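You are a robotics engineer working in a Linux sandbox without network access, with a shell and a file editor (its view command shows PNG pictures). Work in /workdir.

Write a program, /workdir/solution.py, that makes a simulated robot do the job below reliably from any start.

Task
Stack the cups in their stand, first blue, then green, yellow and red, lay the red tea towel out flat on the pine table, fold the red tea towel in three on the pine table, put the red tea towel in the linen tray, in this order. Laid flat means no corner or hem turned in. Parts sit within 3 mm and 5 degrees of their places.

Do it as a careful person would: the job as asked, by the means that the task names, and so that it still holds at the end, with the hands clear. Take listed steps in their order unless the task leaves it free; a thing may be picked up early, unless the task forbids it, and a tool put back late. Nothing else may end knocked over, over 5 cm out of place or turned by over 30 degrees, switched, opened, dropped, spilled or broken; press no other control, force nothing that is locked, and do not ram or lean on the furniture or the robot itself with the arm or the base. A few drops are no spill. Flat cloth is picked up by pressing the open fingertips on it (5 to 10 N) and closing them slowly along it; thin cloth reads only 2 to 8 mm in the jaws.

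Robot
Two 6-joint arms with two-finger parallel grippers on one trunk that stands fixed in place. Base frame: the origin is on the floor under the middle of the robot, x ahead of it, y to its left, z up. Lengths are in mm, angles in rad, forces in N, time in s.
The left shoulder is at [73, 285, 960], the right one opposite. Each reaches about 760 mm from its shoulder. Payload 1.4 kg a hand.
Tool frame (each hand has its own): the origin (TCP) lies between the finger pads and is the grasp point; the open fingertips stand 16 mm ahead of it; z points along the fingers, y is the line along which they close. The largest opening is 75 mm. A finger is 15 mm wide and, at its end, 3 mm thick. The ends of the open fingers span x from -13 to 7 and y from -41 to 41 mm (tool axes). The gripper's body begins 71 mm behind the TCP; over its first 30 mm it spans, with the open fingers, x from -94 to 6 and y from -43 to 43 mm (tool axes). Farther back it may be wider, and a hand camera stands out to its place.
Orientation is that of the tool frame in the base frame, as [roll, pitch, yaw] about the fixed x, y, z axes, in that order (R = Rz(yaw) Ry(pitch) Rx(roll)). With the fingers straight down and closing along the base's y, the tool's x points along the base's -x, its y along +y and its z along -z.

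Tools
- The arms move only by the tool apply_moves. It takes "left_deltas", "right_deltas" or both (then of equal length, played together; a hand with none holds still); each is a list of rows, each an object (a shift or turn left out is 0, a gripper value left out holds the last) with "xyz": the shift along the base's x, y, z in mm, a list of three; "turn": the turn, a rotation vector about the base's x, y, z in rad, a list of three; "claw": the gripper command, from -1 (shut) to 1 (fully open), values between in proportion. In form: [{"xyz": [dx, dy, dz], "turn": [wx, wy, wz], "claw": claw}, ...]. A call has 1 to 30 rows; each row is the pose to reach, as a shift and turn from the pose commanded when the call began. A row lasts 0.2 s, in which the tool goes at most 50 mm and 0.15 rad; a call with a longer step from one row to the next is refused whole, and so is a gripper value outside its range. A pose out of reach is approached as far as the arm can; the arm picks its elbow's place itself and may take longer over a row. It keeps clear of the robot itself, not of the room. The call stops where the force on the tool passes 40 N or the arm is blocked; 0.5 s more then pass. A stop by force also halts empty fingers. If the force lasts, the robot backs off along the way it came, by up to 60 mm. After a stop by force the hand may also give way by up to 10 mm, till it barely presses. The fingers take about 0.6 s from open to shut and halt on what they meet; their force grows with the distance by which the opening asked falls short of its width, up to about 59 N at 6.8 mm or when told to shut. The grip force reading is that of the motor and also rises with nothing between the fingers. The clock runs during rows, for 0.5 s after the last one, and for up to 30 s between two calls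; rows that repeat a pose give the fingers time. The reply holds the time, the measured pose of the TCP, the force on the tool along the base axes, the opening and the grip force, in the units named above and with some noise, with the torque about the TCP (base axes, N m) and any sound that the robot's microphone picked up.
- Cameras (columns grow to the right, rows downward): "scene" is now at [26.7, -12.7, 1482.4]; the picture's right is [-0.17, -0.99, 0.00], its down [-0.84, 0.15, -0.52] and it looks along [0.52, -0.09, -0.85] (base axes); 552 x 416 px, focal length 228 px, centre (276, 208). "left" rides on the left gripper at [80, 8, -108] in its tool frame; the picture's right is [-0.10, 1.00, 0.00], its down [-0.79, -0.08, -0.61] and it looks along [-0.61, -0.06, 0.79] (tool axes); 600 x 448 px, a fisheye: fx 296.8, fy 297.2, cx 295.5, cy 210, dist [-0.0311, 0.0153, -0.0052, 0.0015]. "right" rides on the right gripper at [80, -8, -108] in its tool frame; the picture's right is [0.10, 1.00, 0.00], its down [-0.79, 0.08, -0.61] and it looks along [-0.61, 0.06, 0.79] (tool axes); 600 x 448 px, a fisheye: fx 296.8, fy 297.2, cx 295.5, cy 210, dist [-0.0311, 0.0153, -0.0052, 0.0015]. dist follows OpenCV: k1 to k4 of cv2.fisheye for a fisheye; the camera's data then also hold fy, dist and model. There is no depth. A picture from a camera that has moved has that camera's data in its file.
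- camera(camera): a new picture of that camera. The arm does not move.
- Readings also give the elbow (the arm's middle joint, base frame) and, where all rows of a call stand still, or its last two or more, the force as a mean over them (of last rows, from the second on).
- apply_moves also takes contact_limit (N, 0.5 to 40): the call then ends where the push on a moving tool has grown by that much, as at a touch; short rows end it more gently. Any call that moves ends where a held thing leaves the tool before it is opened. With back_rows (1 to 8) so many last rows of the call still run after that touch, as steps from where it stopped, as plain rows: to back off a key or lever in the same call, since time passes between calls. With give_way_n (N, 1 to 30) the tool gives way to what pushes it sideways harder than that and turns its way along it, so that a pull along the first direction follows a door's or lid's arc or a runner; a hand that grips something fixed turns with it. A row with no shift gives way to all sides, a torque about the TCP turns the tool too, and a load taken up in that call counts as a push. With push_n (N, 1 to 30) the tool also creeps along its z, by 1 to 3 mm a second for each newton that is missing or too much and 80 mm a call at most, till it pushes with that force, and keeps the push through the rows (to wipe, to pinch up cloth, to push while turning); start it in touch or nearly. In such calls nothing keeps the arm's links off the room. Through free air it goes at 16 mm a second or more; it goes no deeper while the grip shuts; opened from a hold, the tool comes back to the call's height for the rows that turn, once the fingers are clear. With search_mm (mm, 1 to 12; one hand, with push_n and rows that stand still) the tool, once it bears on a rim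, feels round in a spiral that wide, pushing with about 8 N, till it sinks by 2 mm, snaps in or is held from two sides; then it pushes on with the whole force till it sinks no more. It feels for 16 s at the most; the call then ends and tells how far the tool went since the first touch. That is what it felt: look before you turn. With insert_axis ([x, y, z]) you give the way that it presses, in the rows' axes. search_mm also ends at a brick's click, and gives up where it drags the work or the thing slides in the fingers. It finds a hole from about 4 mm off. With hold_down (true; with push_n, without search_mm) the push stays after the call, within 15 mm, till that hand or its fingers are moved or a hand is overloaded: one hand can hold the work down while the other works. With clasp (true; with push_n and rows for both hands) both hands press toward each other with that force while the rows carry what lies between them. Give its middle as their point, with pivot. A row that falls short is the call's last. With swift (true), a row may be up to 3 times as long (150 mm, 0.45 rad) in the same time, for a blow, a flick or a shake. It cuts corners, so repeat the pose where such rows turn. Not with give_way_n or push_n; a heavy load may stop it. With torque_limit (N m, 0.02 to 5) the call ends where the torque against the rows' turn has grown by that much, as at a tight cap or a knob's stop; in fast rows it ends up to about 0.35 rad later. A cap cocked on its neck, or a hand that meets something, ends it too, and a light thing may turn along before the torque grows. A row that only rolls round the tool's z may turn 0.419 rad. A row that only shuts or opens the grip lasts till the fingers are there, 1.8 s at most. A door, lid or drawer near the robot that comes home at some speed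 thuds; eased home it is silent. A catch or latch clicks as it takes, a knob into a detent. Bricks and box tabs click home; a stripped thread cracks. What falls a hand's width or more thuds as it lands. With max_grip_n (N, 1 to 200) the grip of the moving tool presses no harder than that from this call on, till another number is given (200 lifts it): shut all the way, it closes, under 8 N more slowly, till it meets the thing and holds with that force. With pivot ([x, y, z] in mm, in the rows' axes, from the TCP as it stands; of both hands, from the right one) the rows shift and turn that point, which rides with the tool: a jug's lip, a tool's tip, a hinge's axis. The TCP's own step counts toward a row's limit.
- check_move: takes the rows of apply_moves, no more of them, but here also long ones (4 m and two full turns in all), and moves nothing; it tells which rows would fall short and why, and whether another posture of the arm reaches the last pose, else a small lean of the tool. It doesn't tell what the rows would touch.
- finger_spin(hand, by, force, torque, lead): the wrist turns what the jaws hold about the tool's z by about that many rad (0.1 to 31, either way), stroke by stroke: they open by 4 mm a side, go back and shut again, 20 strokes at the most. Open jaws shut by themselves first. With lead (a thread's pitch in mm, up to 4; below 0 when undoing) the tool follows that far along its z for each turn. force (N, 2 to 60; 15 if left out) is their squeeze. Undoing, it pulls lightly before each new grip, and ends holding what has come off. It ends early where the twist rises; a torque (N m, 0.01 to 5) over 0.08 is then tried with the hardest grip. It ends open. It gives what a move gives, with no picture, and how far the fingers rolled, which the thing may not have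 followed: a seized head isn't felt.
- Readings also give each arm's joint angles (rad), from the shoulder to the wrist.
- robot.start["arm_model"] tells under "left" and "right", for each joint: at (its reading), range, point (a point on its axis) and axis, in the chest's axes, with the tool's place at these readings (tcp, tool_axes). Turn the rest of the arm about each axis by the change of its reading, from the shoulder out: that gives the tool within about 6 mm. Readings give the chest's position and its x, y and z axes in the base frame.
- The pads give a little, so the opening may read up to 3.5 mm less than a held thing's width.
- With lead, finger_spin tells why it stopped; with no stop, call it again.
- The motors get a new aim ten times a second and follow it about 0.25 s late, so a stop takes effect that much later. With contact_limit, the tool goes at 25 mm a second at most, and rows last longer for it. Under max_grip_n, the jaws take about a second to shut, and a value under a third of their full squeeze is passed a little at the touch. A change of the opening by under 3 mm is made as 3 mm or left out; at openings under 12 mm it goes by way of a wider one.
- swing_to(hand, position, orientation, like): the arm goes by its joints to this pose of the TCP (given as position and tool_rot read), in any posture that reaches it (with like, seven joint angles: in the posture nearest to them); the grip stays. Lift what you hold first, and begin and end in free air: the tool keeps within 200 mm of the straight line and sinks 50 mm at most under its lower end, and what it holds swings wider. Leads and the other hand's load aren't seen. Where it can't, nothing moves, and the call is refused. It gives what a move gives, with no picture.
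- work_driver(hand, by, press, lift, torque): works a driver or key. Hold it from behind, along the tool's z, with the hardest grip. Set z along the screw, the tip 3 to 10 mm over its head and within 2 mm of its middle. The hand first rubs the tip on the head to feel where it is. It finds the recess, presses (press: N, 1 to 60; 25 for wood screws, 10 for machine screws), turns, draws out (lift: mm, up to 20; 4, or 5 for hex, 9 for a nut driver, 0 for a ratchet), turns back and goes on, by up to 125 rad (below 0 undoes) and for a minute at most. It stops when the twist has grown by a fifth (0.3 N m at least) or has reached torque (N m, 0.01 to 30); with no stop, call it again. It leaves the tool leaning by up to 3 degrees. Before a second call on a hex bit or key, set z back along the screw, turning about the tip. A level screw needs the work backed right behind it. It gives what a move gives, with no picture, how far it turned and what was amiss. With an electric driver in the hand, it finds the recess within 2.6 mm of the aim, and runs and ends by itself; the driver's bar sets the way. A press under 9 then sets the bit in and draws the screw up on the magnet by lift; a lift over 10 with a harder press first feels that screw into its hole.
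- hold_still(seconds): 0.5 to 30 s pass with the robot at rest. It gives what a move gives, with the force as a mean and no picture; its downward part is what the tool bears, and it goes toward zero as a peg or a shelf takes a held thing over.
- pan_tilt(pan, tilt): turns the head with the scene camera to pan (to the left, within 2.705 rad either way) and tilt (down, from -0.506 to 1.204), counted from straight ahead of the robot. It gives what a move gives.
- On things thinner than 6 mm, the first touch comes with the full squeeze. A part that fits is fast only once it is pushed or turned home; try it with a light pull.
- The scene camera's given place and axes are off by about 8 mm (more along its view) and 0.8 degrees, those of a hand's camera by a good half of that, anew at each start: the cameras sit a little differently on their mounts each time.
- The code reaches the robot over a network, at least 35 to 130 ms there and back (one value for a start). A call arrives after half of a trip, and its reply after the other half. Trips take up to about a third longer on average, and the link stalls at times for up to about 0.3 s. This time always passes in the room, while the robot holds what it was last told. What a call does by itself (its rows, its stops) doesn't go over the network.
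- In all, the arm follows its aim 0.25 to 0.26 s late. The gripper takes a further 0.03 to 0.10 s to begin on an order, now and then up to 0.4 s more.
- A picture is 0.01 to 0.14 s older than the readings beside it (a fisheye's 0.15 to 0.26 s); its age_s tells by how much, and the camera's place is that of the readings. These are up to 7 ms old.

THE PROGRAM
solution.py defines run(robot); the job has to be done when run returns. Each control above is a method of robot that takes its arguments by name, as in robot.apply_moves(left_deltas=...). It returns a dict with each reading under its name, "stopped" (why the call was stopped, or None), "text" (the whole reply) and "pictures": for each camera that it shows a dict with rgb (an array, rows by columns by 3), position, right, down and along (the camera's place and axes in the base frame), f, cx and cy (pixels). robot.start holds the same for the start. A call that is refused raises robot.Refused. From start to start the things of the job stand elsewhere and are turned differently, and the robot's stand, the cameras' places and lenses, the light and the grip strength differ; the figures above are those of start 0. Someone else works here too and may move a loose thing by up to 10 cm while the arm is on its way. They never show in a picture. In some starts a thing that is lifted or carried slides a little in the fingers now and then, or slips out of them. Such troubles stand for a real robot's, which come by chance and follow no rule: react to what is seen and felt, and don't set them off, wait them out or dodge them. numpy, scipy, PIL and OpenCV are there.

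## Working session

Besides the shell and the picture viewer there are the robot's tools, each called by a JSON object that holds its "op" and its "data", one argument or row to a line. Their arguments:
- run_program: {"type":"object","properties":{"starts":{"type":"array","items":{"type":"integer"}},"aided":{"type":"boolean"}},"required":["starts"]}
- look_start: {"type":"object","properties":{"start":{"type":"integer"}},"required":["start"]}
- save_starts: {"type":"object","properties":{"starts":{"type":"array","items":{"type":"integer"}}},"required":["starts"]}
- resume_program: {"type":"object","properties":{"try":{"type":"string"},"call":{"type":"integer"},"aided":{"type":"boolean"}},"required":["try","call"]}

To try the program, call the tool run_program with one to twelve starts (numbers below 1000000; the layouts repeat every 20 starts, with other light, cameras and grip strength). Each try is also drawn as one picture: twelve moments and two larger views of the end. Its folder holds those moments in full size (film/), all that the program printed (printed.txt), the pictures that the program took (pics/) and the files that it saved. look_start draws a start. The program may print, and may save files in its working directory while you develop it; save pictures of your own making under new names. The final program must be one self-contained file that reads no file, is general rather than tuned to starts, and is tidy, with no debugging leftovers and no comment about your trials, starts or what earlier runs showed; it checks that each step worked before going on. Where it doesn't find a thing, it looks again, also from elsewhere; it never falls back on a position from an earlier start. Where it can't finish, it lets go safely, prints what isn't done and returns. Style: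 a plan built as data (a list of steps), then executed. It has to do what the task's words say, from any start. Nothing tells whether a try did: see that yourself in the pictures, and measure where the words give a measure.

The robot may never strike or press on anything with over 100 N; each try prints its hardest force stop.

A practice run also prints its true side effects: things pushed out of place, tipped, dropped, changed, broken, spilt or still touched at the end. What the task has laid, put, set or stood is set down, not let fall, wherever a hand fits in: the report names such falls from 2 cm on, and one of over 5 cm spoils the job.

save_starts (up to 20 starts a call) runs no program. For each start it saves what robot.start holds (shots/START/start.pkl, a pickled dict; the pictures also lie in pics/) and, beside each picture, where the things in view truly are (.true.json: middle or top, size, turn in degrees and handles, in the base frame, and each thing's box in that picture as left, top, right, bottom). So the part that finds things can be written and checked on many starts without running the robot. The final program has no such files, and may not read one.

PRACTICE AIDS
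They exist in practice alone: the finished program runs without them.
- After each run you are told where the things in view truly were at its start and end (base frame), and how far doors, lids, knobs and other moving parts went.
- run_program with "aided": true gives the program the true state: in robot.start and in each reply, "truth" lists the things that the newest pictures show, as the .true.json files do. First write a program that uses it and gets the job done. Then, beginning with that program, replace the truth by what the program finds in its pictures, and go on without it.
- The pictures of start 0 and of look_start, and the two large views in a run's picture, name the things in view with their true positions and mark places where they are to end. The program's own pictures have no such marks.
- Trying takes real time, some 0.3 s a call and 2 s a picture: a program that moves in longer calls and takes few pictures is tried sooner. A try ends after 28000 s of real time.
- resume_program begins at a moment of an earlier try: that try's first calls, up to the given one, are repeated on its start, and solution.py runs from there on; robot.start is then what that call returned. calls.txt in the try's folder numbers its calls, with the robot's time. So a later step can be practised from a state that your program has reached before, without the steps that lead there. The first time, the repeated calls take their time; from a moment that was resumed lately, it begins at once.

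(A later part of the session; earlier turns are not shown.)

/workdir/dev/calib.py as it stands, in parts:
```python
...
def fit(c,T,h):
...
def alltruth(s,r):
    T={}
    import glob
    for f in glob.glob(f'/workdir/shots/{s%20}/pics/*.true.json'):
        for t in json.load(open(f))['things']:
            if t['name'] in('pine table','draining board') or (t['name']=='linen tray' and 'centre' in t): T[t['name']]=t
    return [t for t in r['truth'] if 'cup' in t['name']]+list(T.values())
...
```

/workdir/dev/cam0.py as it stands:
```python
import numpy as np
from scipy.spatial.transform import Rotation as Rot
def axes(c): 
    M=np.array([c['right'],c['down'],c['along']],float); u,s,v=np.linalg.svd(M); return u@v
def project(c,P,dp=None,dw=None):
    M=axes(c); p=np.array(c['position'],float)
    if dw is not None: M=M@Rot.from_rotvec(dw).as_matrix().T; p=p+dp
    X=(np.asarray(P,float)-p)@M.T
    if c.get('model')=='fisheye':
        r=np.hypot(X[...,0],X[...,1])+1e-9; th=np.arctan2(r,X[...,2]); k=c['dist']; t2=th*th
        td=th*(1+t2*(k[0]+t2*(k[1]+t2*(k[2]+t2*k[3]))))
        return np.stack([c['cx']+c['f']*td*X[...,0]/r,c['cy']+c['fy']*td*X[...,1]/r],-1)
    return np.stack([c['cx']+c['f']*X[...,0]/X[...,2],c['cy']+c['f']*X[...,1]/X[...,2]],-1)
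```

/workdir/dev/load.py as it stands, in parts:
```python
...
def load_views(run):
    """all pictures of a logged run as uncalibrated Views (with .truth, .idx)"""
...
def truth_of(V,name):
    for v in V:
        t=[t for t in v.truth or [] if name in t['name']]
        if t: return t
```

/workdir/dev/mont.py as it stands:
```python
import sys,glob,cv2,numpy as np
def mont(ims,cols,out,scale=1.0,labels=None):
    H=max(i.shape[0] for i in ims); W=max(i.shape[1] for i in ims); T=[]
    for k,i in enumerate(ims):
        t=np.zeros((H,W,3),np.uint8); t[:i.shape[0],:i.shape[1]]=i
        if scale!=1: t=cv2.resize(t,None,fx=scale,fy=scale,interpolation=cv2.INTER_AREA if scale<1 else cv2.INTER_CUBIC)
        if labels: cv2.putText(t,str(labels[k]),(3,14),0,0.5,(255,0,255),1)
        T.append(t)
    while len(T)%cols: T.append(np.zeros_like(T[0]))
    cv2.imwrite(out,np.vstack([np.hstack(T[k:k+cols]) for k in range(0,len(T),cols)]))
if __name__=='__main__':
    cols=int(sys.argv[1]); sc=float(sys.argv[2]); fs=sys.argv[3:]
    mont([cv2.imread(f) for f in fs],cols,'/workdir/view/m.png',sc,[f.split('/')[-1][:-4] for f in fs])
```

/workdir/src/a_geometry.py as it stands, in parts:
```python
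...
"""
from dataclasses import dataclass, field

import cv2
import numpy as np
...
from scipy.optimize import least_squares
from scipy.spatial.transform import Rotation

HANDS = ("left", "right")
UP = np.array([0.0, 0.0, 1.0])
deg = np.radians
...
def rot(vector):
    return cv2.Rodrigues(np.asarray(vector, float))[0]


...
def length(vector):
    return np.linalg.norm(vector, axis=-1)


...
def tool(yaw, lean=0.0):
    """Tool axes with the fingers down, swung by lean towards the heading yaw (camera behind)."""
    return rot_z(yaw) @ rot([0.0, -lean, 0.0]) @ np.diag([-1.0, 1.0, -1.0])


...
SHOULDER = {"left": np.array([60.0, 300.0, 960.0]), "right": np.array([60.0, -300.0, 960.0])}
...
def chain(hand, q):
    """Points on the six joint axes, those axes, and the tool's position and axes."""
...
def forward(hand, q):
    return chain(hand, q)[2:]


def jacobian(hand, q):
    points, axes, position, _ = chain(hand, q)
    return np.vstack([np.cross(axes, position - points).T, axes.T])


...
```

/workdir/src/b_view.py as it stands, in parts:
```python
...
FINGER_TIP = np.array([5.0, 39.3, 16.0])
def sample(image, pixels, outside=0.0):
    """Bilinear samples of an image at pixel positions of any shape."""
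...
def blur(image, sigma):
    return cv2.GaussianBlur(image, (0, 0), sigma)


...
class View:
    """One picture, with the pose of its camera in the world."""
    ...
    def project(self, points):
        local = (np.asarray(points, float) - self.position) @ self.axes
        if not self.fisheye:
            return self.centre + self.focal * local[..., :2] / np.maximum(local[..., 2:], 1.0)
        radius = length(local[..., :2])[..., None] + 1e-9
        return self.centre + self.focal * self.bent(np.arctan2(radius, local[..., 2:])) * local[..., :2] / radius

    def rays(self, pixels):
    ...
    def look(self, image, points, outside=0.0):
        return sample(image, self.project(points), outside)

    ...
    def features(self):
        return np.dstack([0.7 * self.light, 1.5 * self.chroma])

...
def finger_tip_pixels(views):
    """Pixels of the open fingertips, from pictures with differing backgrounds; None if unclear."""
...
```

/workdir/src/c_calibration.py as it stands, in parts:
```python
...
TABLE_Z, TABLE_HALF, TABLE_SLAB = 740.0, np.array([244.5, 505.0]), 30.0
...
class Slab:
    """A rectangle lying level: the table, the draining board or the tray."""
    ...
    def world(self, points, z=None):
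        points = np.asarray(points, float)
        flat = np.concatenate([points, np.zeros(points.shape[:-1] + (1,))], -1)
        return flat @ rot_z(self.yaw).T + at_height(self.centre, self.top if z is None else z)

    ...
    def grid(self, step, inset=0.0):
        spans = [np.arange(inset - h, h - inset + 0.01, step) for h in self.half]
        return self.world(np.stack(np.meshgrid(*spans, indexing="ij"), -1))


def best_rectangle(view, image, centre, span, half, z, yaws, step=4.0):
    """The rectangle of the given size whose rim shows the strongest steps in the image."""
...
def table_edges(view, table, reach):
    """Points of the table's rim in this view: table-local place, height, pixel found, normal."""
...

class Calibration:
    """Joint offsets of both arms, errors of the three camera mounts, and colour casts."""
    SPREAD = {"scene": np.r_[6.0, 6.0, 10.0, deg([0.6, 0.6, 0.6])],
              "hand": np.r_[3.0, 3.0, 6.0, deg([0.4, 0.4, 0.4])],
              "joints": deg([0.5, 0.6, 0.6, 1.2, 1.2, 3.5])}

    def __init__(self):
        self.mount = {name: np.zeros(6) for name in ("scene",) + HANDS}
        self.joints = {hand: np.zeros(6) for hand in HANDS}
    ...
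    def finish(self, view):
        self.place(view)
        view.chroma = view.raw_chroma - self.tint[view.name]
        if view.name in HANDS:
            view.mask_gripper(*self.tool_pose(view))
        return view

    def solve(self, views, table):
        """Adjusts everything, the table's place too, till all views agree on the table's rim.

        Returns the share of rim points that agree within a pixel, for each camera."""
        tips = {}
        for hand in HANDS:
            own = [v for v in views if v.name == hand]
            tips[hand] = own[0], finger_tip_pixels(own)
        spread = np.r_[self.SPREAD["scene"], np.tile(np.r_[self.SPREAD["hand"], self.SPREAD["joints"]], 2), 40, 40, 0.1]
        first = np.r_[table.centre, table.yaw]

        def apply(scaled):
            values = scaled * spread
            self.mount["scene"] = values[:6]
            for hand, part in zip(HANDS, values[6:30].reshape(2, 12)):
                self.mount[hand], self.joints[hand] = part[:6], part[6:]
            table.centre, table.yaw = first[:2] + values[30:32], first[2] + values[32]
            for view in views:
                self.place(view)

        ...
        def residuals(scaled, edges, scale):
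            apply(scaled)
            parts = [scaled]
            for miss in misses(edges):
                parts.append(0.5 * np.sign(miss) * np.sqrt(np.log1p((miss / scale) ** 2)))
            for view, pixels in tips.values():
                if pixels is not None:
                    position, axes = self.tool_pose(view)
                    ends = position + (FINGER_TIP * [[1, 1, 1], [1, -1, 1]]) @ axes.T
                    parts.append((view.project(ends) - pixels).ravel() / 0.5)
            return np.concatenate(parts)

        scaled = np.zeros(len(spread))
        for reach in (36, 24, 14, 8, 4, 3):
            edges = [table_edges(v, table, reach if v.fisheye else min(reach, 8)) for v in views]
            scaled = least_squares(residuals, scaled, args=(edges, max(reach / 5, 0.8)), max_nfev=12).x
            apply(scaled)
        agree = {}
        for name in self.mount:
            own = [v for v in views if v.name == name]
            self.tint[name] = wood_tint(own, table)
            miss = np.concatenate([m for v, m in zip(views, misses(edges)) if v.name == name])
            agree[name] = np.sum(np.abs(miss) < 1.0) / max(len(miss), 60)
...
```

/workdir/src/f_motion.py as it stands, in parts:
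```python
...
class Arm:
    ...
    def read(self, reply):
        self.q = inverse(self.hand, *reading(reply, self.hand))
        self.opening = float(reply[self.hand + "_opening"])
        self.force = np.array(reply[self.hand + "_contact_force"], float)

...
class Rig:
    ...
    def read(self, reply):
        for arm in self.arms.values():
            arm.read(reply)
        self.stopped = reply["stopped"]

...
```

```bash
cd /workdir; cat > dev/pnp.py <<'EOF'
exec(open('/workdir/dev/load.py').read())
import calib as CB
def pnp_run(run):
    import os
    f='/workdir/runs/%s/pnp.pkl'%run
    if os.path.exists(f): return pickle.load(open(f,'rb'))
    log,V=load_views(run); s=int(run.split('start')[1]); out=[]
    TT={}
    for v in V:
        for t in v.truth or []:
            if 'cup' in t['name']: TT[(t['name'],tuple(t['centre']))]=t
    for v in V[3:]:
        if v.name=='scene': continue
        r=CB.fit(v.picture,CB.alltruth(s,{'truth':list(TT.values())}),v.name)
        if r is None: continue
        r.update(h=v.name,q=v.q,idx=v.idx,cam={k:a for k,a in v.picture.items() if k!='rgb'}); out.append(r)
    pickle.dump(out,open(f,'wb')); return out
if __name__=='__main__':
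  for run in sys.argv[1:]:
    F=pnp_run(run); print(run); x0=None
    for f in F:
        p,R=forward(f['h'],f['q']); x=f['x']; dt=x[:3]+np.cross(x[3:],p-f['cam']['position'])
        dq=np.degrees(np.linalg.solve(jacobian(f['h'],f['q']),np.r_[dt,x[3:]]))
        print('%3.0f/%3d'%(f['score'],f['vis']),'q',' '.join('%5.2f'%a for a in f['q']),'| dq',' '.join('%5.1f'%a for a in dq),'| pitch %5.1f'%dq[1:4].sum(),'| tcp',' '.join('%5.1f'%a for a in dt))
EOF
(python3 dev/pnp.py 010_start2 > /tmp/a2 &  python3 dev/pnp.py 010_start4 > /tmp/a4; wait); cat /tmp/a2 /tmp/a4
```

```text
010_start2
102/162 q -0.00  0.12  1.71  1.11 -0.00 -0.00 | dq  -0.7   4.6  -5.3   3.9   0.9  -5.4 | pitch   3.2 | tcp   7.5  -5.3   0.3
103/181 q  0.15  0.11  1.70  1.12  0.01  0.00 | dq  -1.4   4.1  -5.0   3.9   0.9  -5.6 | pitch   3.0 | tcp   7.0  -8.3   1.5
 97/165 q  0.30  0.12  1.71  1.10 -0.00 -0.00 | dq   1.1  -1.6   2.1  -0.2  -1.7  -3.0 | pitch   0.3 | tcp  -8.0  -3.7  -1.5
 96/183 q  0.16  0.12  1.70  1.11  0.00  0.00 | dq   1.4  -1.1   1.1   0.6  -1.5  -3.0 | pitch   0.6 | tcp  -7.7  -0.3   0.5
100/166 q -0.01  0.12  1.71  1.10 -0.00 -0.01 | dq  -0.5   4.6  -5.3   4.0   0.6  -5.1 | pitch   3.3 | tcp   7.2  -4.7   0.2
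101/203 q -0.15  0.11  1.71  1.11  0.00  0.00 | dq   1.4  -1.5   1.5   0.3  -1.3  -3.1 | pitch   0.3 | tcp  -7.9   2.6   0.7
100/163 q  0.00  0.12  1.71  1.11  0.01  0.00 | dq  -0.8   4.6  -5.9   4.5   0.6  -5.1 | pitch   3.3 | tcp   7.4  -6.4   2.5
110/189 q  0.00  0.12  1.71  1.16 -0.00  0.00 | dq   0.4   4.5  -5.9   4.9  -0.3  -3.9 | pitch   3.4 | tcp   6.0  -1.9   4.4
109/188 q -0.00  0.12  1.70  1.24 -0.00  0.00 | dq  -0.1   4.3  -5.6   4.4   0.2  -4.5 | pitch   3.2 | tcp   6.3  -3.5   4.4
109/180 q  0.00  0.11  1.71  1.29 -0.00 -0.00 | dq  -0.5   3.5  -4.6   3.8   0.2  -4.8 | pitch   2.7 | tcp   4.7  -5.6   4.9
106/179 q  0.00  0.12  1.71  1.35  0.00  0.00 | dq  -0.5   4.4  -6.2   4.9   0.1  -4.7 | pitch   3.1 | tcp   7.5  -5.6   8.3
102/181 q -0.00  0.12  1.70  1.29  0.00  0.00 | dq  -0.4   3.8  -5.2   4.3   0.3  -4.7 | pitch   3.0 | tcp   5.2  -4.8   5.8
110/186 q  0.00  0.12  1.70  1.23  0.00 -0.00 | dq  -0.5   4.4  -5.7   4.6   0.3  -4.7 | pitch   3.3 | tcp   6.1  -5.4   4.9
103/168 q  0.00  0.12  1.70  1.10  0.00  0.00 | dq  -1.3   4.7  -5.3   4.0   1.3  -5.7 | pitch   3.3 | tcp   7.3  -7.7  -0.0
 83/137 q -0.00  0.12  1.70  0.97  0.00  0.00 | dq   1.8  -0.0  -0.5   1.8  -2.1  -2.4 | pitch   1.3 | tcp  -5.5   2.7   1.5
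 67/ 93 q  0.00  0.12  1.71  0.81 -0.00  0.00 | dq   1.7  -2.4   3.1  -0.8  -2.5  -2.8 | pitch  -0.1 | tcp -10.8   2.0  -1.6
 79/136 q  0.00  0.12  1.70  0.95 -0.00 -0.00 | dq   2.0  -0.6   0.3   1.1  -2.5  -2.1 | pitch   0.9 | tcp  -6.2   3.2   0.8
104/165 q -0.00  0.12  1.71  1.11  0.00  0.00 | dq  -0.7   5.1  -5.9   4.3   0.8  -5.3 | pitch   3.5 | tcp   8.4  -5.7   0.3
104/166 q -0.00  0.12  1.71  1.11  0.04  0.00 | dq  -0.9   4.5  -5.2   3.9   0.8  -5.4 | pitch   3.2 | tcp   7.1  -6.7   0.4
105/173 q  0.00  0.12  1.71  1.10  0.10 -0.00 | dq  -0.7   4.3  -5.1   4.0   0.4  -4.8 | pitch   3.2 | tcp   6.4  -6.4   0.8
102/179 q  0.00  0.12  1.71  1.11  0.30  0.00 | dq  -0.8   4.4  -5.3   4.4   0.4  -5.2 | pitch   3.5 | tcp   6.3  -6.8   0.7
105/175 q -0.00  0.12  1.71  1.11  0.11 -0.00 | dq  -0.0   3.9  -5.2   4.4  -0.0  -4.1 | pitch   3.1 | tcp   4.7  -3.4   2.9
103/167 q -0.00  0.12  1.70  1.12  0.04  0.00 | dq  -0.6   4.5  -5.6   4.5   0.6  -5.0 | pitch   3.3 | tcp   6.6  -5.2   2.1
 99/164 q  0.00  0.12  1.70  1.11 -0.01 -0.00 | dq  -0.8   5.1  -6.0   4.4   0.8  -5.1 | pitch   3.5 | tcp   8.2  -5.8   0.8
 98/165 q -0.00  0.12  1.71  1.10 -0.04 -0.00 | dq  -0.5   5.6  -6.7   4.9   0.8  -5.3 | pitch   3.8 | tcp   9.4  -4.7   1.4
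 98/170 q -0.00  0.12  1.71  1.11 -0.10 -0.00 | dq  -0.5   4.7  -5.7   4.4   0.7  -5.1 | pitch   3.3 | tcp   7.0  -4.7   2.1
109/199 q  0.00  0.12  1.70  1.11 -0.30  0.00 | dq  -0.4   4.2  -5.7   4.7   0.4  -4.5 | pitch   3.2 | tcp   5.7  -4.6   4.9
100/172 q  0.00  0.12  1.70  1.11 -0.11  0.00 | dq  -1.1   4.8  -5.8   4.2   1.1  -5.7 | pitch   3.3 | tcp   7.8  -7.1   1.5
 96/167 q  0.00  0.12  1.71  1.11 -0.04  0.00 | dq  -0.9   5.3  -6.3   4.6   0.9  -5.5 | pitch   3.5 | tcp   9.0  -6.5   1.4
 98/162 q -0.00  0.12  1.71  1.11  0.01 -0.00 | dq  -0.7   4.6  -5.6   4.2   0.7  -5.1 | pitch   3.3 | tcp   7.4  -5.6   1.2
108/183 q  0.00  0.12  1.71  1.11 -0.01  0.10 | dq  -0.6   4.3  -5.4   4.3   0.6  -5.0 | pitch   3.2 | tcp   5.8  -5.3   1.8
126/223 q -0.00  0.12  1.71  1.11  0.00  0.39 | dq  -0.2   2.0  -2.3   2.4   0.5  -4.9 | pitch   2.0 | tcp  -1.0  -3.3   0.1
112/188 q  0.00  0.12  1.71  1.11  0.00  0.90 | dq   1.5  -1.8   2.5  -0.6  -1.2  -3.2 | pitch   0.0 | tcp -11.0   3.6  -3.1
127/223 q  0.00  0.12  1.71  1.11 -0.00  0.42 | dq   0.3   1.1  -1.2   1.7  -0.2  -4.1 | pitch   1.6 | tcp  -2.8  -1.6  -0.9
108/183 q  0.00  0.12  1.70  1.11 -0.00  0.10 | dq  -0.5   4.2  -5.1   4.0   0.5  -4.8 | pitch   3.1 | tcp   5.6  -5.0   1.2
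100/164 q -0.00  0.12  1.71  1.11  0.00 -0.00 | dq  -0.5   4.6  -5.4   4.0   0.6  -5.0 | pitch   3.2 | tcp   7.3  -5.0   0.6
 97/156 q  0.00  0.12  1.71  1.11  0.00 -0.10 | dq  -1.0   4.8  -5.6   4.0   0.8  -5.3 | pitch   3.3 | tcp   8.5  -7.2   0.3
 91/148 q -0.00  0.12  1.71  1.10 -0.00 -0.40 | dq   1.4  -1.0   0.3   1.3  -1.7  -2.4 | pitch   0.7 | tcp  -6.3   0.9   4.1
 92/148 q  0.00  0.12  1.71  1.11 -0.00 -0.90 | dq   1.8  -2.5   3.2  -1.4  -2.4  -2.3 | pitch  -0.6 | tcp  -6.6   2.1  -0.1
 94/151 q -0.00  0.12  1.70  1.11  0.00 -0.40 | dq   1.6  -1.5   1.1   0.7  -2.0  -2.5 | pitch   0.4 | tcp  -7.4   1.1   3.0
 94/156 q  0.00  0.12  1.71  1.11  0.00 -0.10 | dq  -0.9   4.7  -5.5   4.1   0.7  -5.2 | pitch   3.3 | tcp   7.9  -6.7   0.6
101/162 q -0.00  0.12  1.70  1.11 -0.00 -0.00 | dq  -0.7   4.5  -5.1   3.7   0.8  -5.2 | pitch   3.1 | tcp   7.3  -5.4  -0.1
104/180 q -0.01 -0.14  2.06  1.01  0.00  0.00 | dq   0.3   2.1  -2.7   2.8  -0.2  -4.0 | pitch   2.2 | tcp   0.3  -2.6   3.7
 77/130 q  0.01  0.38  1.55  1.00 -0.00 -0.00 | dq  -0.1   4.4  -6.3   5.4   0.1  -4.1 | pitch   3.5 | tcp   4.9  -3.6   0.2
 95/157 q -0.00  0.17  1.94  0.82  0.00  0.01 | dq   0.1   3.2  -3.9   3.7   0.0  -4.5 | pitch   3.0 | tcp   2.5  -3.1   0.2
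 86/140 q  0.00 -0.08  1.68  1.10  0.01 -0.01 | dq   2.8  -2.0   2.0   0.3  -3.0  -1.8 | pitch   0.3 | tcp -10.5   4.9  -1.0
010_start4
205/325 q  0.00  0.13  1.71  1.11  0.01  0.00 | dq  -0.4   0.7  -1.8   0.9  -0.4   2.2 | pitch  -0.3 | tcp   4.5  -1.8   4.6
177/312 q  0.14  0.11  1.70  1.11 -0.01 -0.00 | dq  -0.7   1.1  -3.2   2.2  -0.2   1.8 | pitch   0.1 | tcp   4.7  -2.2   8.8
200/345 q  0.31  0.12  1.71  1.12 -0.00  0.01 | dq  -0.6   0.2  -2.3   1.8  -0.4   1.6 | pitch  -0.2 | tcp   2.9  -2.1   9.0
205/334 q  0.15  0.12  1.70  1.11 -0.00 -0.00 | dq  -0.2   0.8  -2.0   1.0  -0.6   2.2 | pitch  -0.2 | tcp   5.0  -0.3   4.9
208/324 q  0.00  0.12  1.71  1.11  0.00  0.00 | dq  -0.1   0.8  -2.1   1.0  -0.5   2.1 | pitch  -0.3 | tcp   5.0  -0.4   5.1
188/289 q -0.15  0.12  1.70  1.11 -0.00 -0.00 | dq   0.1   0.8  -2.7   1.8  -0.6   2.4 | pitch  -0.1 | tcp   4.1  -0.1   7.7
207/324 q -0.00  0.12  1.70  1.11  0.00 -0.00 | dq  -0.4   0.6  -1.7   0.7  -0.5   2.1 | pitch  -0.4 | tcp   4.5  -2.2   4.6
205/348 q -0.00  0.12  1.71  1.16  0.00  0.00 | dq  -0.5   0.7  -2.9   2.1  -0.4   2.0 | pitch  -0.1 | tcp   3.7  -2.0   9.1
199/340 q  0.00  0.12  1.71  1.23  0.00 -0.00 | dq  -0.2   0.2  -1.7   0.9  -0.6   2.4 | pitch  -0.5 | tcp   3.4  -1.1   6.0
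197/331 q  0.00  0.12  1.70  1.29  0.00  0.00 | dq  -0.3   0.5  -1.9   0.9  -0.6   2.4 | pitch  -0.5 | tcp   4.4  -1.0   5.6
194/323 q  0.00  0.12  1.70  1.35 -0.00  0.00 | dq  -0.0   0.2  -1.2   0.1  -0.6   2.3 | pitch  -1.0 | tcp   4.9  -0.1   3.6
194/332 q  0.00  0.12  1.71  1.29 -0.00 -0.00 | dq  -0.0   0.5  -2.1   1.1  -0.6   2.5 | pitch  -0.4 | tcp   4.2   0.0   6.3
202/340 q  0.00  0.12  1.71  1.23 -0.00  0.00 | dq  -0.1   0.1  -1.2   0.6  -0.6   2.3 | pitch  -0.6 | tcp   2.9  -0.5   4.8
207/329 q -0.00  0.12  1.71  1.10  0.00 -0.00 | dq  -0.1   0.6  -1.7   0.7  -0.5   2.2 | pitch  -0.4 | tcp   4.7  -0.3   4.4
185/268 q  0.00  0.12  1.71  0.96 -0.00 -0.00 | dq  -0.3   0.2  -1.3   0.7  -0.4   2.2 | pitch  -0.4 | tcp   2.4  -1.5   5.0
171/224 q -0.00  0.12  1.70  0.82  0.00 -0.00 | dq  -0.1   0.0  -1.1   0.8  -0.4   2.2 | pitch  -0.2 | tcp   1.1   0.0   5.1
183/261 q  0.00  0.12  1.71  0.95 -0.01 -0.00 | dq  -0.5  -0.2  -0.9   0.1  -0.3   2.1 | pitch  -0.9 | tcp   3.2  -1.9   5.4
202/324 q  0.00  0.12  1.71  1.11  0.00 -0.00 | dq  -0.3   0.7  -1.7   0.6  -0.5   2.1 | pitch  -0.4 | tcp   5.0  -1.2   4.4
205/325 q  0.00  0.12  1.71  1.11  0.03 -0.00 | dq  -0.3   0.6  -1.6   0.6  -0.5   2.1 | pitch  -0.4 | tcp   4.5  -1.7   4.3
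203/341 q -0.00  0.12  1.70  1.11  0.10 -0.00 | dq  -0.3   0.9  -1.9   0.8  -0.5   2.0 | pitch  -0.3 | tcp   5.2  -1.9   4.3
201/361 q  0.00  0.12  1.70  1.12  0.30  0.00 | dq  -0.9   0.8  -3.0   2.6  -0.3   1.3 | pitch   0.4 | tcp   2.8  -4.6   9.2
203/341 q -0.00  0.12  1.71  1.10  0.11 -0.00 | dq  -0.3   0.7  -1.8   0.8  -0.4   2.0 | pitch  -0.3 | tcp   4.5  -1.3   4.4
197/329 q -0.00  0.12  1.71  1.11  0.05  0.00 | dq  -0.2   0.6  -1.7   0.7  -0.4   2.0 | pitch  -0.4 | tcp   4.5  -0.6   4.6
209/324 q  0.00  0.12  1.71  1.11  0.00  0.00 | dq  -0.3   0.7  -1.8   0.8  -0.3   2.1 | pitch  -0.4 | tcp   4.7  -1.1   4.8
196/314 q  0.00  0.12  1.70  1.11 -0.04  0.00 | dq  -0.1   0.7  -1.8   0.8  -0.4   2.2 | pitch  -0.3 | tcp   4.6   0.0   4.8
194/298 q  0.00  0.12  1.71  1.11 -0.10  0.00 | dq  -0.1   0.7  -1.9   0.8  -0.4   2.4 | pitch  -0.4 | tcp   4.9   0.2   4.6
161/251 q  0.00  0.12  1.71  1.11 -0.30  0.00 | dq  -0.1   0.9  -2.7   1.7  -0.1   2.1 | pitch  -0.2 | tcp   4.6   0.5   7.5
200/298 q  0.00  0.12  1.70  1.11 -0.10 -0.00 | dq  -0.2   0.8  -2.1   0.9  -0.4   2.3 | pitch  -0.3 | tcp   5.1  -0.4   5.1
202/315 q  0.00  0.12  1.71  1.11 -0.04 -0.00 | dq  -0.2   0.6  -1.8   0.8  -0.5   2.2 | pitch  -0.4 | tcp   4.5  -0.8   4.8
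200/324 q -0.00  0.12  1.70  1.11  0.00  0.00 | dq  -0.1   0.6  -1.7   0.7  -0.5   2.1 | pitch  -0.4 | tcp   4.7  -0.7   4.6
205/314 q -0.00  0.12  1.71  1.11  0.00  0.09 | dq  -0.2   0.6  -1.9   0.9  -0.5   2.2 | pitch  -0.4 | tcp   4.6  -0.7   5.1
197/292 q -0.00  0.12  1.70  1.11 -0.00  0.40 | dq  -0.2   0.6  -2.6   2.0  -0.6   2.1 | pitch   0.0 | tcp   3.6  -1.5   8.2
171/249 q -0.00  0.12  1.70  1.11  0.01  0.90 | dq  -0.5   0.1  -1.1   0.6  -0.5   1.7 | pitch  -0.3 | tcp   3.4  -3.8   4.2
199/292 q  0.00  0.12  1.71  1.11 -0.00  0.41 | dq  -0.4   0.6  -2.7   2.1  -0.5   2.2 | pitch   0.1 | tcp   3.6  -2.2   8.7
204/315 q -0.00  0.12  1.71  1.11  0.00  0.10 | dq  -0.3   0.7  -1.9   0.9  -0.5   2.1 | pitch  -0.3 | tcp   4.7  -1.3   5.0
208/323 q  0.00  0.12  1.71  1.11  0.00  0.00 | dq  -0.4   0.7  -1.8   0.8  -0.4   2.2 | pitch  -0.3 | tcp   4.6  -2.0   4.5
215/335 q -0.00  0.12  1.70  1.11 -0.00 -0.10 | dq  -0.1   0.8  -1.8   0.7  -0.4   2.3 | pitch  -0.4 | tcp   5.0  -0.1   4.1
213/356 q  0.00  0.12  1.70  1.11 -0.00 -0.40 | dq  -0.5   0.9  -2.0   0.7  -0.2   2.2 | pitch  -0.4 | tcp   5.1  -1.4   4.2
215/323 q -0.00  0.12  1.70  1.11  0.00 -0.90 | dq   0.8   0.1  -0.7  -0.1  -0.7   3.1 | pitch  -0.7 | tcp   2.2   3.7   2.9
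211/352 q  0.00  0.12  1.71  1.10 -0.00 -0.40 | dq  -0.4   1.0  -2.1   0.8  -0.2   2.1 | pitch  -0.3 | tcp   5.3  -1.1   4.4
217/335 q -0.00  0.12  1.71  1.10  0.00 -0.11 | dq  -0.1   0.8  -1.8   0.6  -0.5   2.1 | pitch  -0.4 | tcp   5.3  -0.2   4.0
203/325 q -0.00  0.12  1.71  1.11 -0.00  0.00 | dq  -0.2   0.8  -2.0   0.9  -0.4   2.1 | pitch  -0.3 | tcp   5.1  -0.5   4.9
224/338 q -0.00 -0.14  2.05  1.02  0.00 -0.00 | dq  -0.1   0.0  -1.1   0.4  -0.5   2.3 | pitch  -0.6 | tcp   3.4  -0.1   4.5
174/253 q -0.00  0.39  1.53  1.00  0.00  0.01 | dq  -0.1   0.4  -1.9   1.3  -0.4   2.1 | pitch  -0.2 | tcp   3.4  -0.5   5.9
190/305 q  0.00  0.17  1.95  0.82 -0.00 -0.00 | dq  -0.3   0.0  -1.9   1.8  -0.5   2.3 | pitch  -0.1 | tcp   3.0  -1.2   7.8
204/292 q -0.00 -0.07  1.68  1.09  0.00 -0.00 | dq  -0.5   0.6  -1.6   0.7  -0.1   1.8 | pitch  -0.3 | tcp   2.9  -1.4   4.9
```

```bash
cd /workdir; cat > /tmp/t4.py <<'EOF'
exec(open('/workdir/dev/load.py').read())
run=sys.argv[1]
log,V=load_views(run); V=V[3:16]
cal=Calibration()
for v in V: cal.finish(v)
area=Slab(np.array([500.,0]),0.,np.array([340.,640.]),750.); G=area.grid(1.5)
sift=cv2.SIFT_create(contrastThreshold=0.012,edgeThreshold=8)
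K=[];ims=[]
for v in V:
    im=v.look(v.light,G); m=ndimage.minimum_filter(v.look(v.clear,G),7)>0.99
    m&=length(G-v.position)<2.3*(v.position[2]-750)
    g=np.clip((im-blur(im,12))*200+128,0,255).astype(np.uint8)
    kp=sift.detect(g,m.astype(np.uint8)); kp=list({(round(k.pt[0]),round(k.pt[1])):k for k in kp}.values())
    for k in kp: k.angle=0
    kp,d=sift.compute(g,kp); P=sample(G.astype(np.float32),np.array([k.pt for k in kp]))
    K.append((P,v.project(P),d)); print(v.name,len(kp)); ims.append(g*m)
M=[]
for i in range(len(V)):
  s=''
  for j in range(len(V)):
    if j<=i: s+='    '; continue
    (P,u,d),(Q,w,e)=K[i],K[j]
    D=np.sqrt(np.maximum((d**2).sum(1)[:,None]+(e**2).sum(1)-2*d@e.T,0)); D[length(P[:,None]-Q)>90]=1e4
    b=D.argmin(1); two=np.partition(D,1,1)[:,:2]; ok=(two[:,0]<0.75*two[:,1])&(two[:,0]<280)&(D.argmin(0)[b]==np.arange(len(P)))
    M.append((i,j,u[ok],w[b[ok]])); s+='%4d'%ok.sum()
  print(s)
pickle.dump(M,open('/tmp/M_%s.pkl'%run,'wb'))
mont([cv2.cvtColor(i,cv2.COLOR_GRAY2BGR) for i in (ims[1],ims[5],ims[9],ims[12])],2,'view/m.png',0.8)
EOF
python3 /tmp/t4.py 009_start2
```

```text
left 556
right 506
left 242
right 235
left 438
right 425
left 386
right 382
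left 664
right 627
left 423
right 451
scene 1241
      15  23   0  60  10  38   1  74  15  50   0  40
           2  15   5  48   2  34  13  64   2  98  22
               0  34   2  31   1  12   1  18   0  14
                   1  37   1  18   0  16   0  19   7
                       9  29   1  41   6  24   0  20
                           2  23   3  29   0  15  11
                               0  26   4  32   0  15
                                   0  22   0  37  31
                                      18  19   0  48
                                           2  21  49
                                               0  17
                                                  21
                                                    
```

View /workdir/view/m.png

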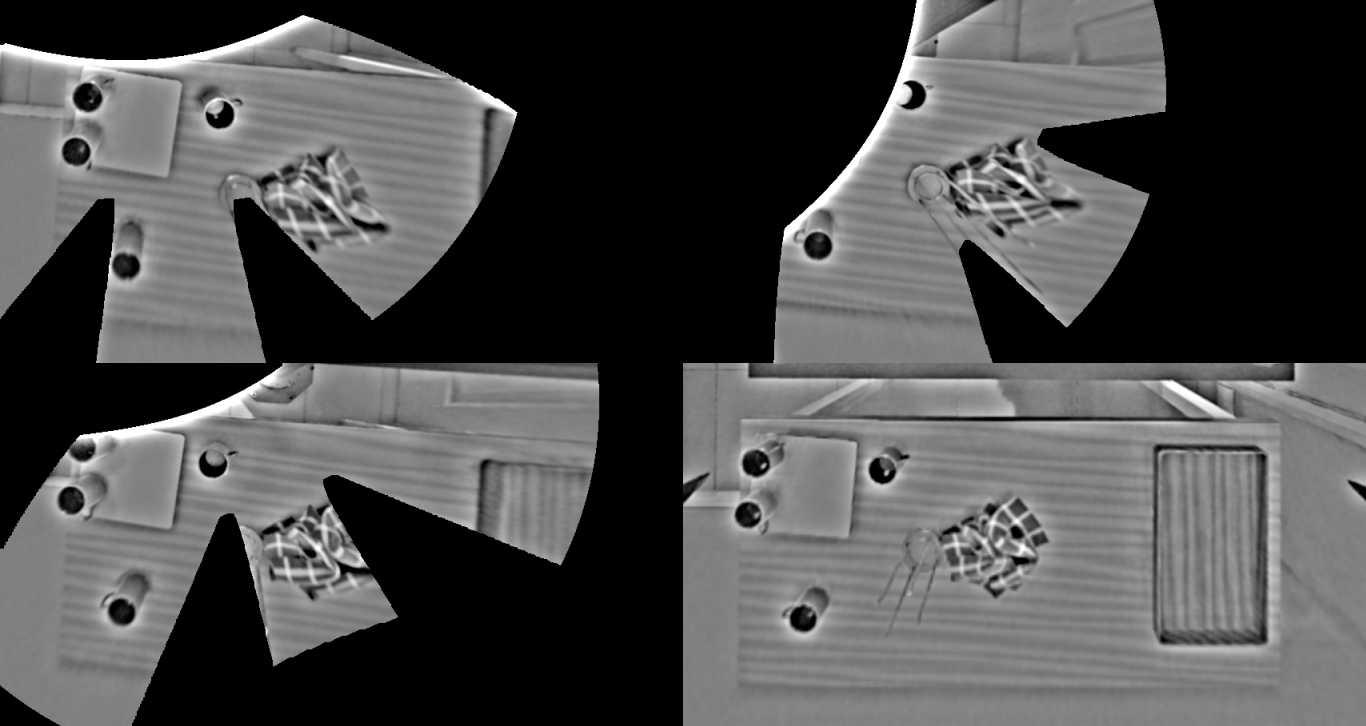

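```bash
cd /workdir; python3 - <<'EOF'
s=open('src/c_calibration.py').read()
s=s.replace('''class Calibration:''','''def shared_points(views, table):
    """Pixels of the same spots in pairs of views, matched in plan views of the table."""
    grid = Slab(table.centre, 0.0, table.half + 50, TABLE_Z + 10).grid(1.5)
    sift = cv2.SIFT_create(contrastThreshold=0.012, edgeThreshold=8)
    spots = []
    for view in views:
        plan = view.look(view.light, grid)
        plan = np.clip((plan - blur(plan, 12)) * 200 + 128, 0, 255).astype(np.uint8)
        usable = ndimage.minimum_filter(view.look(view.clear, grid), 9) > 0.99
        usable &= length(grid - view.position) < 2.3 * (view.position[2] - TABLE_Z)
        keys = [cv2.KeyPoint(*place, size, 0.0, 0.0, octave) for place, size, octave in
                sorted({(k.pt, k.size, k.octave) for k in sift.detect(plan, usable.astype(np.uint8))})]
        if len(keys) > 10:
            keys, looks = sift.compute(plan, keys)
            spots.append((view, sample(grid.astype(np.float32), np.array([k.pt for k in keys])), looks))
    pairs = []
    for (a, here, looks_a), (b, there, looks_b) in combinations(spots, 2):
        unlike = np.where(cdist(here, there) < 90, cdist(looks_a, looks_b), 1e4)
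        best, two = unlike.argmin(1), np.partition(unlike, 1, 1)
        good = (two[:, 0] < np.minimum(0.75 * two[:, 1], 280)) & (unlike.argmin(0)[best] == np.arange(len(here)))
        if good.sum() >= 4:
            pairs.append((a, a.project(here[good]), b, b.project(there[best[good]])))
    return pairs


def ray_gaps(a, pixels_a, b, pixels_b):
    """By how much pairs of rays miss each other over the table, in pixels."""
    slope_a, slope_b = (rays / rays[:, 2:] for rays in (a.rays(pixels_a), b.rays(pixels_b)))
    gap = (a.position + slope_a * (TABLE_Z - a.position[2])) - (b.position + slope_b * (TABLE_Z - b.position[2]))
    drift = slope_a - slope_b
    height = np.clip(-(gap * drift).sum(1) / (drift * drift).sum(1), -25, 90)
    pixel = np.hypot(*[length(slope) ** 1.5 * (v.position[2] - TABLE_Z) / v.focal[0] for v, slope in ((a, slope_a), (b, slope_b))])
    return (gap + height[:, None] * drift)[:, :2] / pixel[:, None]


class Calibration:''')
s=s.replace('''            for view, pixels in tips.values():''','''            for pair in pairs:
                gaps = ray_gaps(*pair) / (0.5 * scale)
                square = (gaps * gaps).sum(1, keepdims=True) + 1e-9
                parts.append((gaps * np.sqrt(np.log1p(square) / square)).ravel())
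            for view, pixels in tips.values():''')
s=s.replace('''        first = np.r_[table.centre, table.yaw]
''','''        first = np.r_[table.centre, table.yaw]
        pairs = shared_points(views, table)
''')
s=s.replace('''        for reach in (36, 24, 14, 8, 4, 3):
''','''        for scale in (20.0, 8.0, 3.0):
            scaled = least_squares(residuals, scaled, args=([], scale), max_nfev=12).x
        apply(scaled)
        for reach in (14, 8, 4, 3):
''')
open('src/c_calibration.py','w').write(s)
s=open('src/a_geometry.py').read()
s=s.replace('from dataclasses import dataclass, field\n','from dataclasses import dataclass, field\nfrom itertools import combinations\n').replace('from scipy.spatial.transform','from scipy.spatial.distance import cdist\nfrom scipy.spatial.transform')
open('src/a_geometry.py','w').write(s)
EOF
cat > dev/calcheck.py <<'EOF'
exec(open('/workdir/dev/load.py').read())
def calibrated(run,n=13):
    log,V=load_views(run); W=V[3:3+n]
    cal=Calibration()
    for v in W: cal.finish(v)
    sc=[v for v in W if v.name=='scene'][0]
    table=best_rectangle(sc,sc.features(),np.array([510.,0]),(420,720),TABLE_HALF,TABLE_Z,deg(np.arange(-8,8.1,1)))
    t=time.time(); ag=cal.solve(W,table); tt=truth_of(V,'table')[0]
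    print(run,table.centre-tt['top'][:2],np.degrees(table.yaw).round(2),{k:round(float(a),2) for k,a in ag.items()},round(time.time()-t))
    for k in cal.mount: print('   ',k,cal.mount[k][:3],np.degrees(cal.mount[k][3:]),np.degrees(cal.joints.get(k,0)))
    for v in V: v.clear=View(v.name,v.picture).clear; cal.finish(v)
    return log,V,cal,table
if __name__=='__main__':
  for run in sys.argv[1:]:
    log,V,cal,table=calibrated(run); pickle.dump((cal.__dict__,table.__dict__),open('/workdir/runs/%s/cal2.pkl'%run,'wb'))
    for v in V[3:16]:
        l,z,px,n=table_edges(v,table,5)
        m=-((v.project(table.world(l,0.)+z[:,None]*UP)-px)*n).sum(1)
        s=''
        for nm,sel in (('far',l[:,0]>244),('near',l[:,0]<-244),('L',l[:,1]>504),('R',l[:,1]<-504)):
            s+=' %s %5.1f(%3d%s)'%(nm,np.median(m[sel]) if sel.sum() else 0,sel.sum(),'s' if sel.sum() and z[sel].mean()<730 else ' ')
        print('      ',v.name.ljust(6),s)
EOF
python3 dev/calcheck.py 009_start2 009_start3 009_start5
```

```text
009_start2 [-11.58 -10.05] -1.4 {'scene': 0.94, 'left': 0.81, 'right': 0.7} 26
    scene [ 3.72 -6.37  4.22] [-1.37  0.11  0.94] 0.0
    left [ 1.24 -3.81 -4.32] [ 0.01 -0.18 -0.  ] [-1.23  0.36 -0.38 -1.28 -0.89  1.51]
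    right [-2.4  -4.83 -5.63] [-0.13  0.11 -0.04] [-0.9  -0.07  0.56  1.07 -0.26 -3.77]
       left    far  -0.2( 79 ) near  -1.0( 44s) L   1.0( 37 ) R  -0.5( 24 )
       right   far  -0.2( 67 ) near  -1.0( 61s) L   4.0( 22 ) R   1.5( 44 )
       left    far  -0.2( 99 ) near   0.0(  0 ) L  -1.7( 14 ) R   0.0(  0 )
       right   far  -0.2( 99 ) near   0.0(  0 ) L  -0.6(  6 ) R  -2.5( 15 )
       left    far   0.2( 89 ) near   0.2( 75 ) L   0.0(  0 ) R  -0.2( 17 )
       right   far   0.0( 79 ) near   0.7( 72 ) L   1.0( 15 ) R   0.0(  0 )
       left    far   0.5( 43 ) near   0.7(  5 ) L   1.2( 38 ) R   0.0(  0 )
       right   far   0.2( 42 ) near  -0.5( 11 ) L   0.0(  0 ) R   1.5( 37 )
       left    far  -0.2( 30 ) near   0.7( 84s) L  -0.2( 44 ) R   0.9( 18 )
       right   far  -0.5( 23 ) near   1.5( 80s) L   4.2( 11 ) R  -0.2( 33 )
       left    far   0.0( 49 ) near  -1.7( 14s) L   0.5( 27 ) R   0.0(  0 )
       right   far  -0.2( 49 ) near  -2.7( 32s) L   0.0(  0 ) R   1.2( 45 )
       scene   far   0.7( 99 ) near  -0.5( 99s) L   0.5( 47 ) R   0.2( 43 )
009_start3 [-10.79  -6.52] -1.38 {'scene': 0.93, 'left': 0.85, 'right': 0.55} 24
    scene [-1.25 -6.73  8.64] [-0.82  0.47  0.63] 0.0
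    left [ 2.42 -0.92  3.3 ] [ 0.2  -0.33 -0.32] [-1.21  0.2   0.25 -1.59  0.68  0.19]
    right [-1.69 -2.74 -4.37] [ 0.07  0.24 -0.32] [ 0.07  1.    0.21  1.15 -3.71 -1.7 ]
       left    far  -0.5( 73 ) near  -0.7( 39s) L   0.5( 40 ) R  -1.2( 22 )
       right   far  -0.5( 48 ) near  -2.7( 17s) L   2.7( 22 ) R   4.5(  9 )
       left    far  -0.2( 99 ) near   0.0(  0 ) L  -2.0( 15 ) R   0.0(  0 )
       right   far   0.0( 61 ) near   0.0(  0 ) L   0.0(  0 ) R   1.0(  9 )
       left    far   0.2( 82 ) near   0.4( 70 ) L   0.0(  0 ) R  -0.1( 18 )
       right   far  -1.5( 61 ) near  -0.2( 38 ) L  -0.7(  1 ) R   1.6(  6 )
       left    far   1.0( 40 ) near   0.0(  9 ) L   0.0( 43 ) R   0.0(  0 )
       right   far   1.2( 12 ) near   0.0(  0 ) L   0.0(  0 ) R   3.7( 12 )
       left    far  -0.5( 28 ) near   0.2( 78s) L  -0.9( 40 ) R   1.5( 22 )
       right   far  -0.5( 11 ) near   0.7( 38s) L   2.0( 42 ) R   0.5( 32 )
       left    far   0.2( 43 ) near  -0.5( 19s) L   0.5( 38 ) R   0.0(  0 )
       right   far   0.2( 17 ) near  -3.1( 12s) L   0.0(  0 ) R   0.0(  0 )
       scene   far   0.2( 99 ) near   0.0( 99s) L   0.0( 47 ) R   0.7( 37 )
009_start5 [-18.04  21.55] 2.31 {'scene': 0.84, 'left': 0.83, 'right': 0.76} 29
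    scene [ 6.23 -7.19 -9.99] [-0.37 -1.39 -1.31] 0.0
    left [ 0.28 -3.17  4.19] [-0.84 -0.5   0.4 ] [1.64 0.31 0.91 4.81 2.1  2.12]
    right [-2.32  0.02  2.28] [-0.34  0.1  -0.06] [ 2.59  0.13  0.46 -1.41 -0.86  1.42]
       left    far   0.2( 77 ) near  -0.7( 34s) L   1.0( 25 ) R  -0.5( 15 )
       right   far  -0.5( 73 ) near  -1.0(  7s) L   2.6( 20 ) R   1.2( 42 )
       left    far  -0.2( 85 ) near   0.0(  0 ) L  -2.0( 13 ) R   0.0(  0 )
       right   far  -0.2( 94 ) near   0.0(  0 ) L   0.0(  0 ) R  -0.7( 11 )
       left    far   0.0( 86 ) near   0.2( 79 ) L  -0.2( 13 ) R  -0.5( 13 )
       right   far   0.0( 81 ) near   0.0( 64 ) L  -0.7( 13 ) R   0.0(  0 )
       left    far   1.0( 36 ) near   0.0(  0 ) L   1.2( 34 ) R   0.0(  0 )
       right   far   0.5( 40 ) near  -1.7( 11 ) L   0.0(  0 ) R   2.7( 35 )
       left    far   0.0( 19 ) near   0.5( 81 ) L  -0.5( 41 ) R   0.2( 44 )
       right   far  -0.5( 41 ) near   0.2( 61 ) L   3.0( 33 ) R  -0.5( 30 )
       left    far  -0.1( 42 ) near   0.4(  6s) L   0.2( 25 ) R   0.0(  0 )
       right   far  -0.5( 44 ) near  -2.0( 11s) L   0.0(  0 ) R   3.1( 40 )
       scene   far   0.5( 99 ) near  -0.2( 99s) L   0.2( 47 ) R   1.2( 47 )
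```

```bash
cd /workdir; cat > dev/ba.py <<'EOF'
exec(open('/workdir/dev/load.py').read())
from jointfit_g import grav
def setup(run,n=13):
    log,V=load_views(run); W=V[3:3+n]
    cal=Calibration(); c,t=pickle.load(open('/workdir/runs/%s/cal2.pkl'%run,'rb')); cal.__dict__.update(c); table=Slab(**t)
    for v in W: cal.finish(v)
    return W,cal,table,truth_of(V,'table')[0]
def fit(W,cal,table,tt,use,pairs,useedges=True,rounds=3):
    tips={h:([v for v in W if v.name==h][0],finger_tip_pixels([v for v in W if v.name==h])) for h in HANDS}
    blocks=dict(scene=cal.SPREAD['scene'],table=np.r_[40,40,.1],size=np.r_[10,10.],slab=np.r_[20.])
    for h in HANDS: blocks.update({'m'+h:cal.SPREAD['hand'],'j'+h:cal.SPREAD['joints'],'base'+h:np.r_[5,5,5,deg([1,1])],'gain'+h:np.full(6,0.02),'sag'+h:np.full(6,0.005)*[0,1,1,4,4,4],'f'+h:np.r_[.01,.01,3,3],'play'+h:np.full(6,.01)})
    blocks['fscene']=np.r_[.01,.01,3,3]
    on=[k for k in blocks if k.replace('left','').replace('right','') in ['scene','table','m','j']+use or (k=='fscene' and 'f' in use)]
    sl={};n=0
    for k in on: sl[k]=slice(n,n+len(blocks[k])); n+=len(blocks[k])
    x=np.zeros(n); x[sl['scene']]=cal.mount['scene']/blocks['scene']; x[sl['table']]=np.r_[table.centre-tt['top'][:2],table.yaw]/blocks['table']
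    for h in HANDS: x[sl['m'+h]]=cal.mount[h]/blocks['m'+h]; x[sl['j'+h]]=cal.joints[h]/blocks['j'+h]
    T=Slab(table.centre.copy(),table.yaw,TABLE_HALF.copy(),740.)
    for v in W:
        if not hasattr(v,'f0'): v.f0,v.c0=v.focal.copy(),v.centre.copy(); v.g=grav(v.name,v.q) if v.q is not None else None
    def apply(x):
        P={k:(x[sl[k]]*b if k in sl else 0*b) for k,b in blocks.items()}
        T.centre=tt['top'][:2]+P['table'][:2]; T.yaw=P['table'][2]; T.half=TABLE_HALF+P['size']
        for v in W:
            m=P['scene'] if v.name=='scene' else P['m'+v.name]; p,R=v.given; p,R=p+R@m[:3],R@rot(m[3:])
            v.focal=v.f0*(1+P['f'+v.name][:2]); v.centre=v.c0+P['f'+v.name][2:]
            if v.name!='scene':
                h=v.name; rp,rR=forward(h,v.q); tp,tR=forward(h,v.q+P['j'+h]+P['gain'+h]*(v.q-[0,.1,1.7,1.1,0,0])+P['sag'+h]*v.g+P['play'+h]*np.tanh(v.g/.03))
                B=rot(np.r_[P['base'+h][3:],0]); tp=SHOULDER[h]+P['base'+h][:3]+B@(tp-SHOULDER[h]); tR=B@tR
                t=tR@rR.T; p,R=tp+t@(p-rp),t@R; v.tool=tp,tR
            v.position,v.axes=p,R
        return P
    def parts(x,E):
        P=apply(x); e=[((v.project(T.world(l*T.half,0.)+(z-(z<730)*P['slab'])[:,None]*UP)-px)*nn).sum(1) for v,(l,z,px,nn) in zip(W,E)]
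        return (np.concatenate(e) if e else np.zeros(0)),np.vstack([ray_gaps(*p) for p in pairs]),np.concatenate([(v.project(v.tool[0]+(FINGER_TIP*[[1,1,1],[1,-1,1]])@v.tool[1].T)-px).ravel() for v,px in tips.values()])
    def res(x,E,sc):
        e,g,t=parts(x,E); g=g/(.5*sc); sq=(g*g).sum(1,keepdims=True)+1e-9
        return np.r_[x,.5*np.sign(e)*np.sqrt(np.log1p((e/sc)**2)),(g*np.sqrt(np.log1p(sq)/sq)).ravel(),t/.5]
    for reach,sc in ((8,2.),(5,1.),(4,.8))[:rounds]:
        apply(x); E=[table_edges(v,T,reach) for v in W] if useedges else []; E=[(l/T.half,z,px,nn) for l,z,px,nn in E]
        r=least_squares(res,x,args=(E,sc),max_nfev=8); x=r.x
    e,g,t=parts(x,E); P=apply(x)
    print(use,useedges,'cost %.0f prior %.1f edge med %.2f pts med %.2f'%(2*r.cost,(x**2).sum(),np.median(np.abs(e)) if len(e) else 0,np.median(length(g))))
    for k in on:
        b=k.replace('left','').replace('right','')
        if b in('table','size','slab'): print('    ',k,P[k]*([1,1,57.3] if b=='table' else 1),end='')
    print()
    for k in on:
        b=k.replace('left','').replace('right','')
        if b in('j','gain','sag','play'): print('    ',k,np.degrees(P[k]))
        if b in('base','scene'): print('    ',k,P[k][:3],np.degrees(P[k][3:]))
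        if b in('f','fscene'): print('    ',k,P[k]*[100,100,1,1])
    return P
if __name__=='__main__':
    W,cal,table,tt=setup(sys.argv[1]); pairs=shared_points(W,table)
    fit(W,cal,table,tt,[],pairs,False)
    for use in sys.argv[2:]: fit(W,cal,table,tt,use.split(','),pairs)
EOF
cat > dev/jointfit_g.py <<'EOF'
import numpy as np, glob
exec(open('/workdir/src/a_geometry.py').read())
def grav(h,q):
    P,A,p,R=chain(h,q); W=P[4]
    ms=[((P[1]+P[2])/2,1.4,1),((P[2]+P[3])/2,1.0,2),((P[3]+W)/2,0.45,3),(W+20*R[:,2],0.4,4),(W+80*R[:,2]+10*R[:,0],0.6,5)]
    return np.array([sum(np.cross(c-P[j],[0,0,-9.81e-3*m])@A[j] for c,m,k in ms if k>=j) for j in range(6)])
EOF
export OMP_NUM_THREADS=1 OPENBLAS_NUM_THREADS=1; (python3 dev/ba.py 009_start2 size,slab size,slab,sag size,slab,base size,slab,gain size,slab,f > /tmp/a2 & python3 dev/ba.py 009_start5 size,slab size,slab,sag size,slab,base size,slab,gain size,slab,f > /tmp/a5; wait); cat /tmp/a2; echo; cat /tmp/a5
```

```text
[] False cost 5006 prior 385.6 edge med 0.00 pts med 1.21
     table [0. 0. 0.]
     scene [ 6.28 -8.19  0.89] [-1.5   0.15  1.22]
     jleft [-1.52  0.57 -0.75 -1.09 -0.85  1.34]
     jright [-2.17 -2.35 -1.44  4.36 -0.12  1.44]
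Traceback (most recent call last):
  File "/workdir/dev/ba.py", line 56, in <module>
    fit(W,cal,table,tt,[],pairs,False)
    ~~~^^^^^^^^^^^^^^^^^^^^^^^^^^^^^^^
  File "/workdir/dev/ba.py", line 41, in fit
    r=least_squares(res,x,args=(E,sc),max_nfev=8); x=r.x
  File "/workdir/dev/ba.py", line 37, in res
    e,g,t=parts(x,E); g=g/(.5*sc); sq=(g*g).sum(1,keepdims=True)+1e-9
          ~~~~~^^^^^
  File "/workdir/dev/ba.py", line 35, in parts
    return (np.concatenate(e) if e else np.zeros(0)),np.vstack([ray_gaps(*p) for p in pairs]),np.concatenate([(v.project(v.tool[0]+(FINGER_TIP*[[1,1,1],[1,-1,1]])@v.tool[1].T)-px).ravel() for v,px in tips.values()])
                                                                                                               ~~~~~~~~~~~~~~~~~~~~~~~~~~~~~~~~~~~~~~~~~~~~~~~~~~~~~~~~~~~~~~~~^~~
TypeError: unsupported operand type(s) for -: 'float' and 'NoneType'
Traceback (most recent call last):
  File "/workdir/dev/ba.py", line 57, in <module>
    for use in sys.argv[2:]: fit(W,cal,table,tt,use.split(','),pairs)
                             ~~~^^^^^^^^^^^^^^^^^^^^^^^^^^^^^^^^^^^^^
  File "/workdir/dev/ba.py", line 41, in fit
    r=least_squares(res,x,args=(E,sc),max_nfev=8); x=r.x
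  File "/workdir/dev/ba.py", line 37, in res
    e,g,t=parts(x,E); g=g/(.5*sc); sq=(g*g).sum(1,keepdims=True)+1e-9
          ~~~~~^^^^^
  File "/workdir/dev/ba.py", line 35, in parts
    return (np.concatenate(e) if e else np.zeros(0)),np.vstack([ray_gaps(*p) for p in pairs]),np.concatenate([(v.project(v.tool[0]+(FINGER_TIP*[[1,1,1],[1,-1,1]])@v.tool[1].T)-px).ravel() for v,px in tips.values()])
                                                                                                               ~~~~~~~~~~~~~~~~~~~~~~~~~~~~~~~~~~~~~~~~~~~~~~~~~~~~~~~~~~~~~~~~^~~
TypeError: unsupported operand type(s) for -: 'float' and 'NoneType'
```

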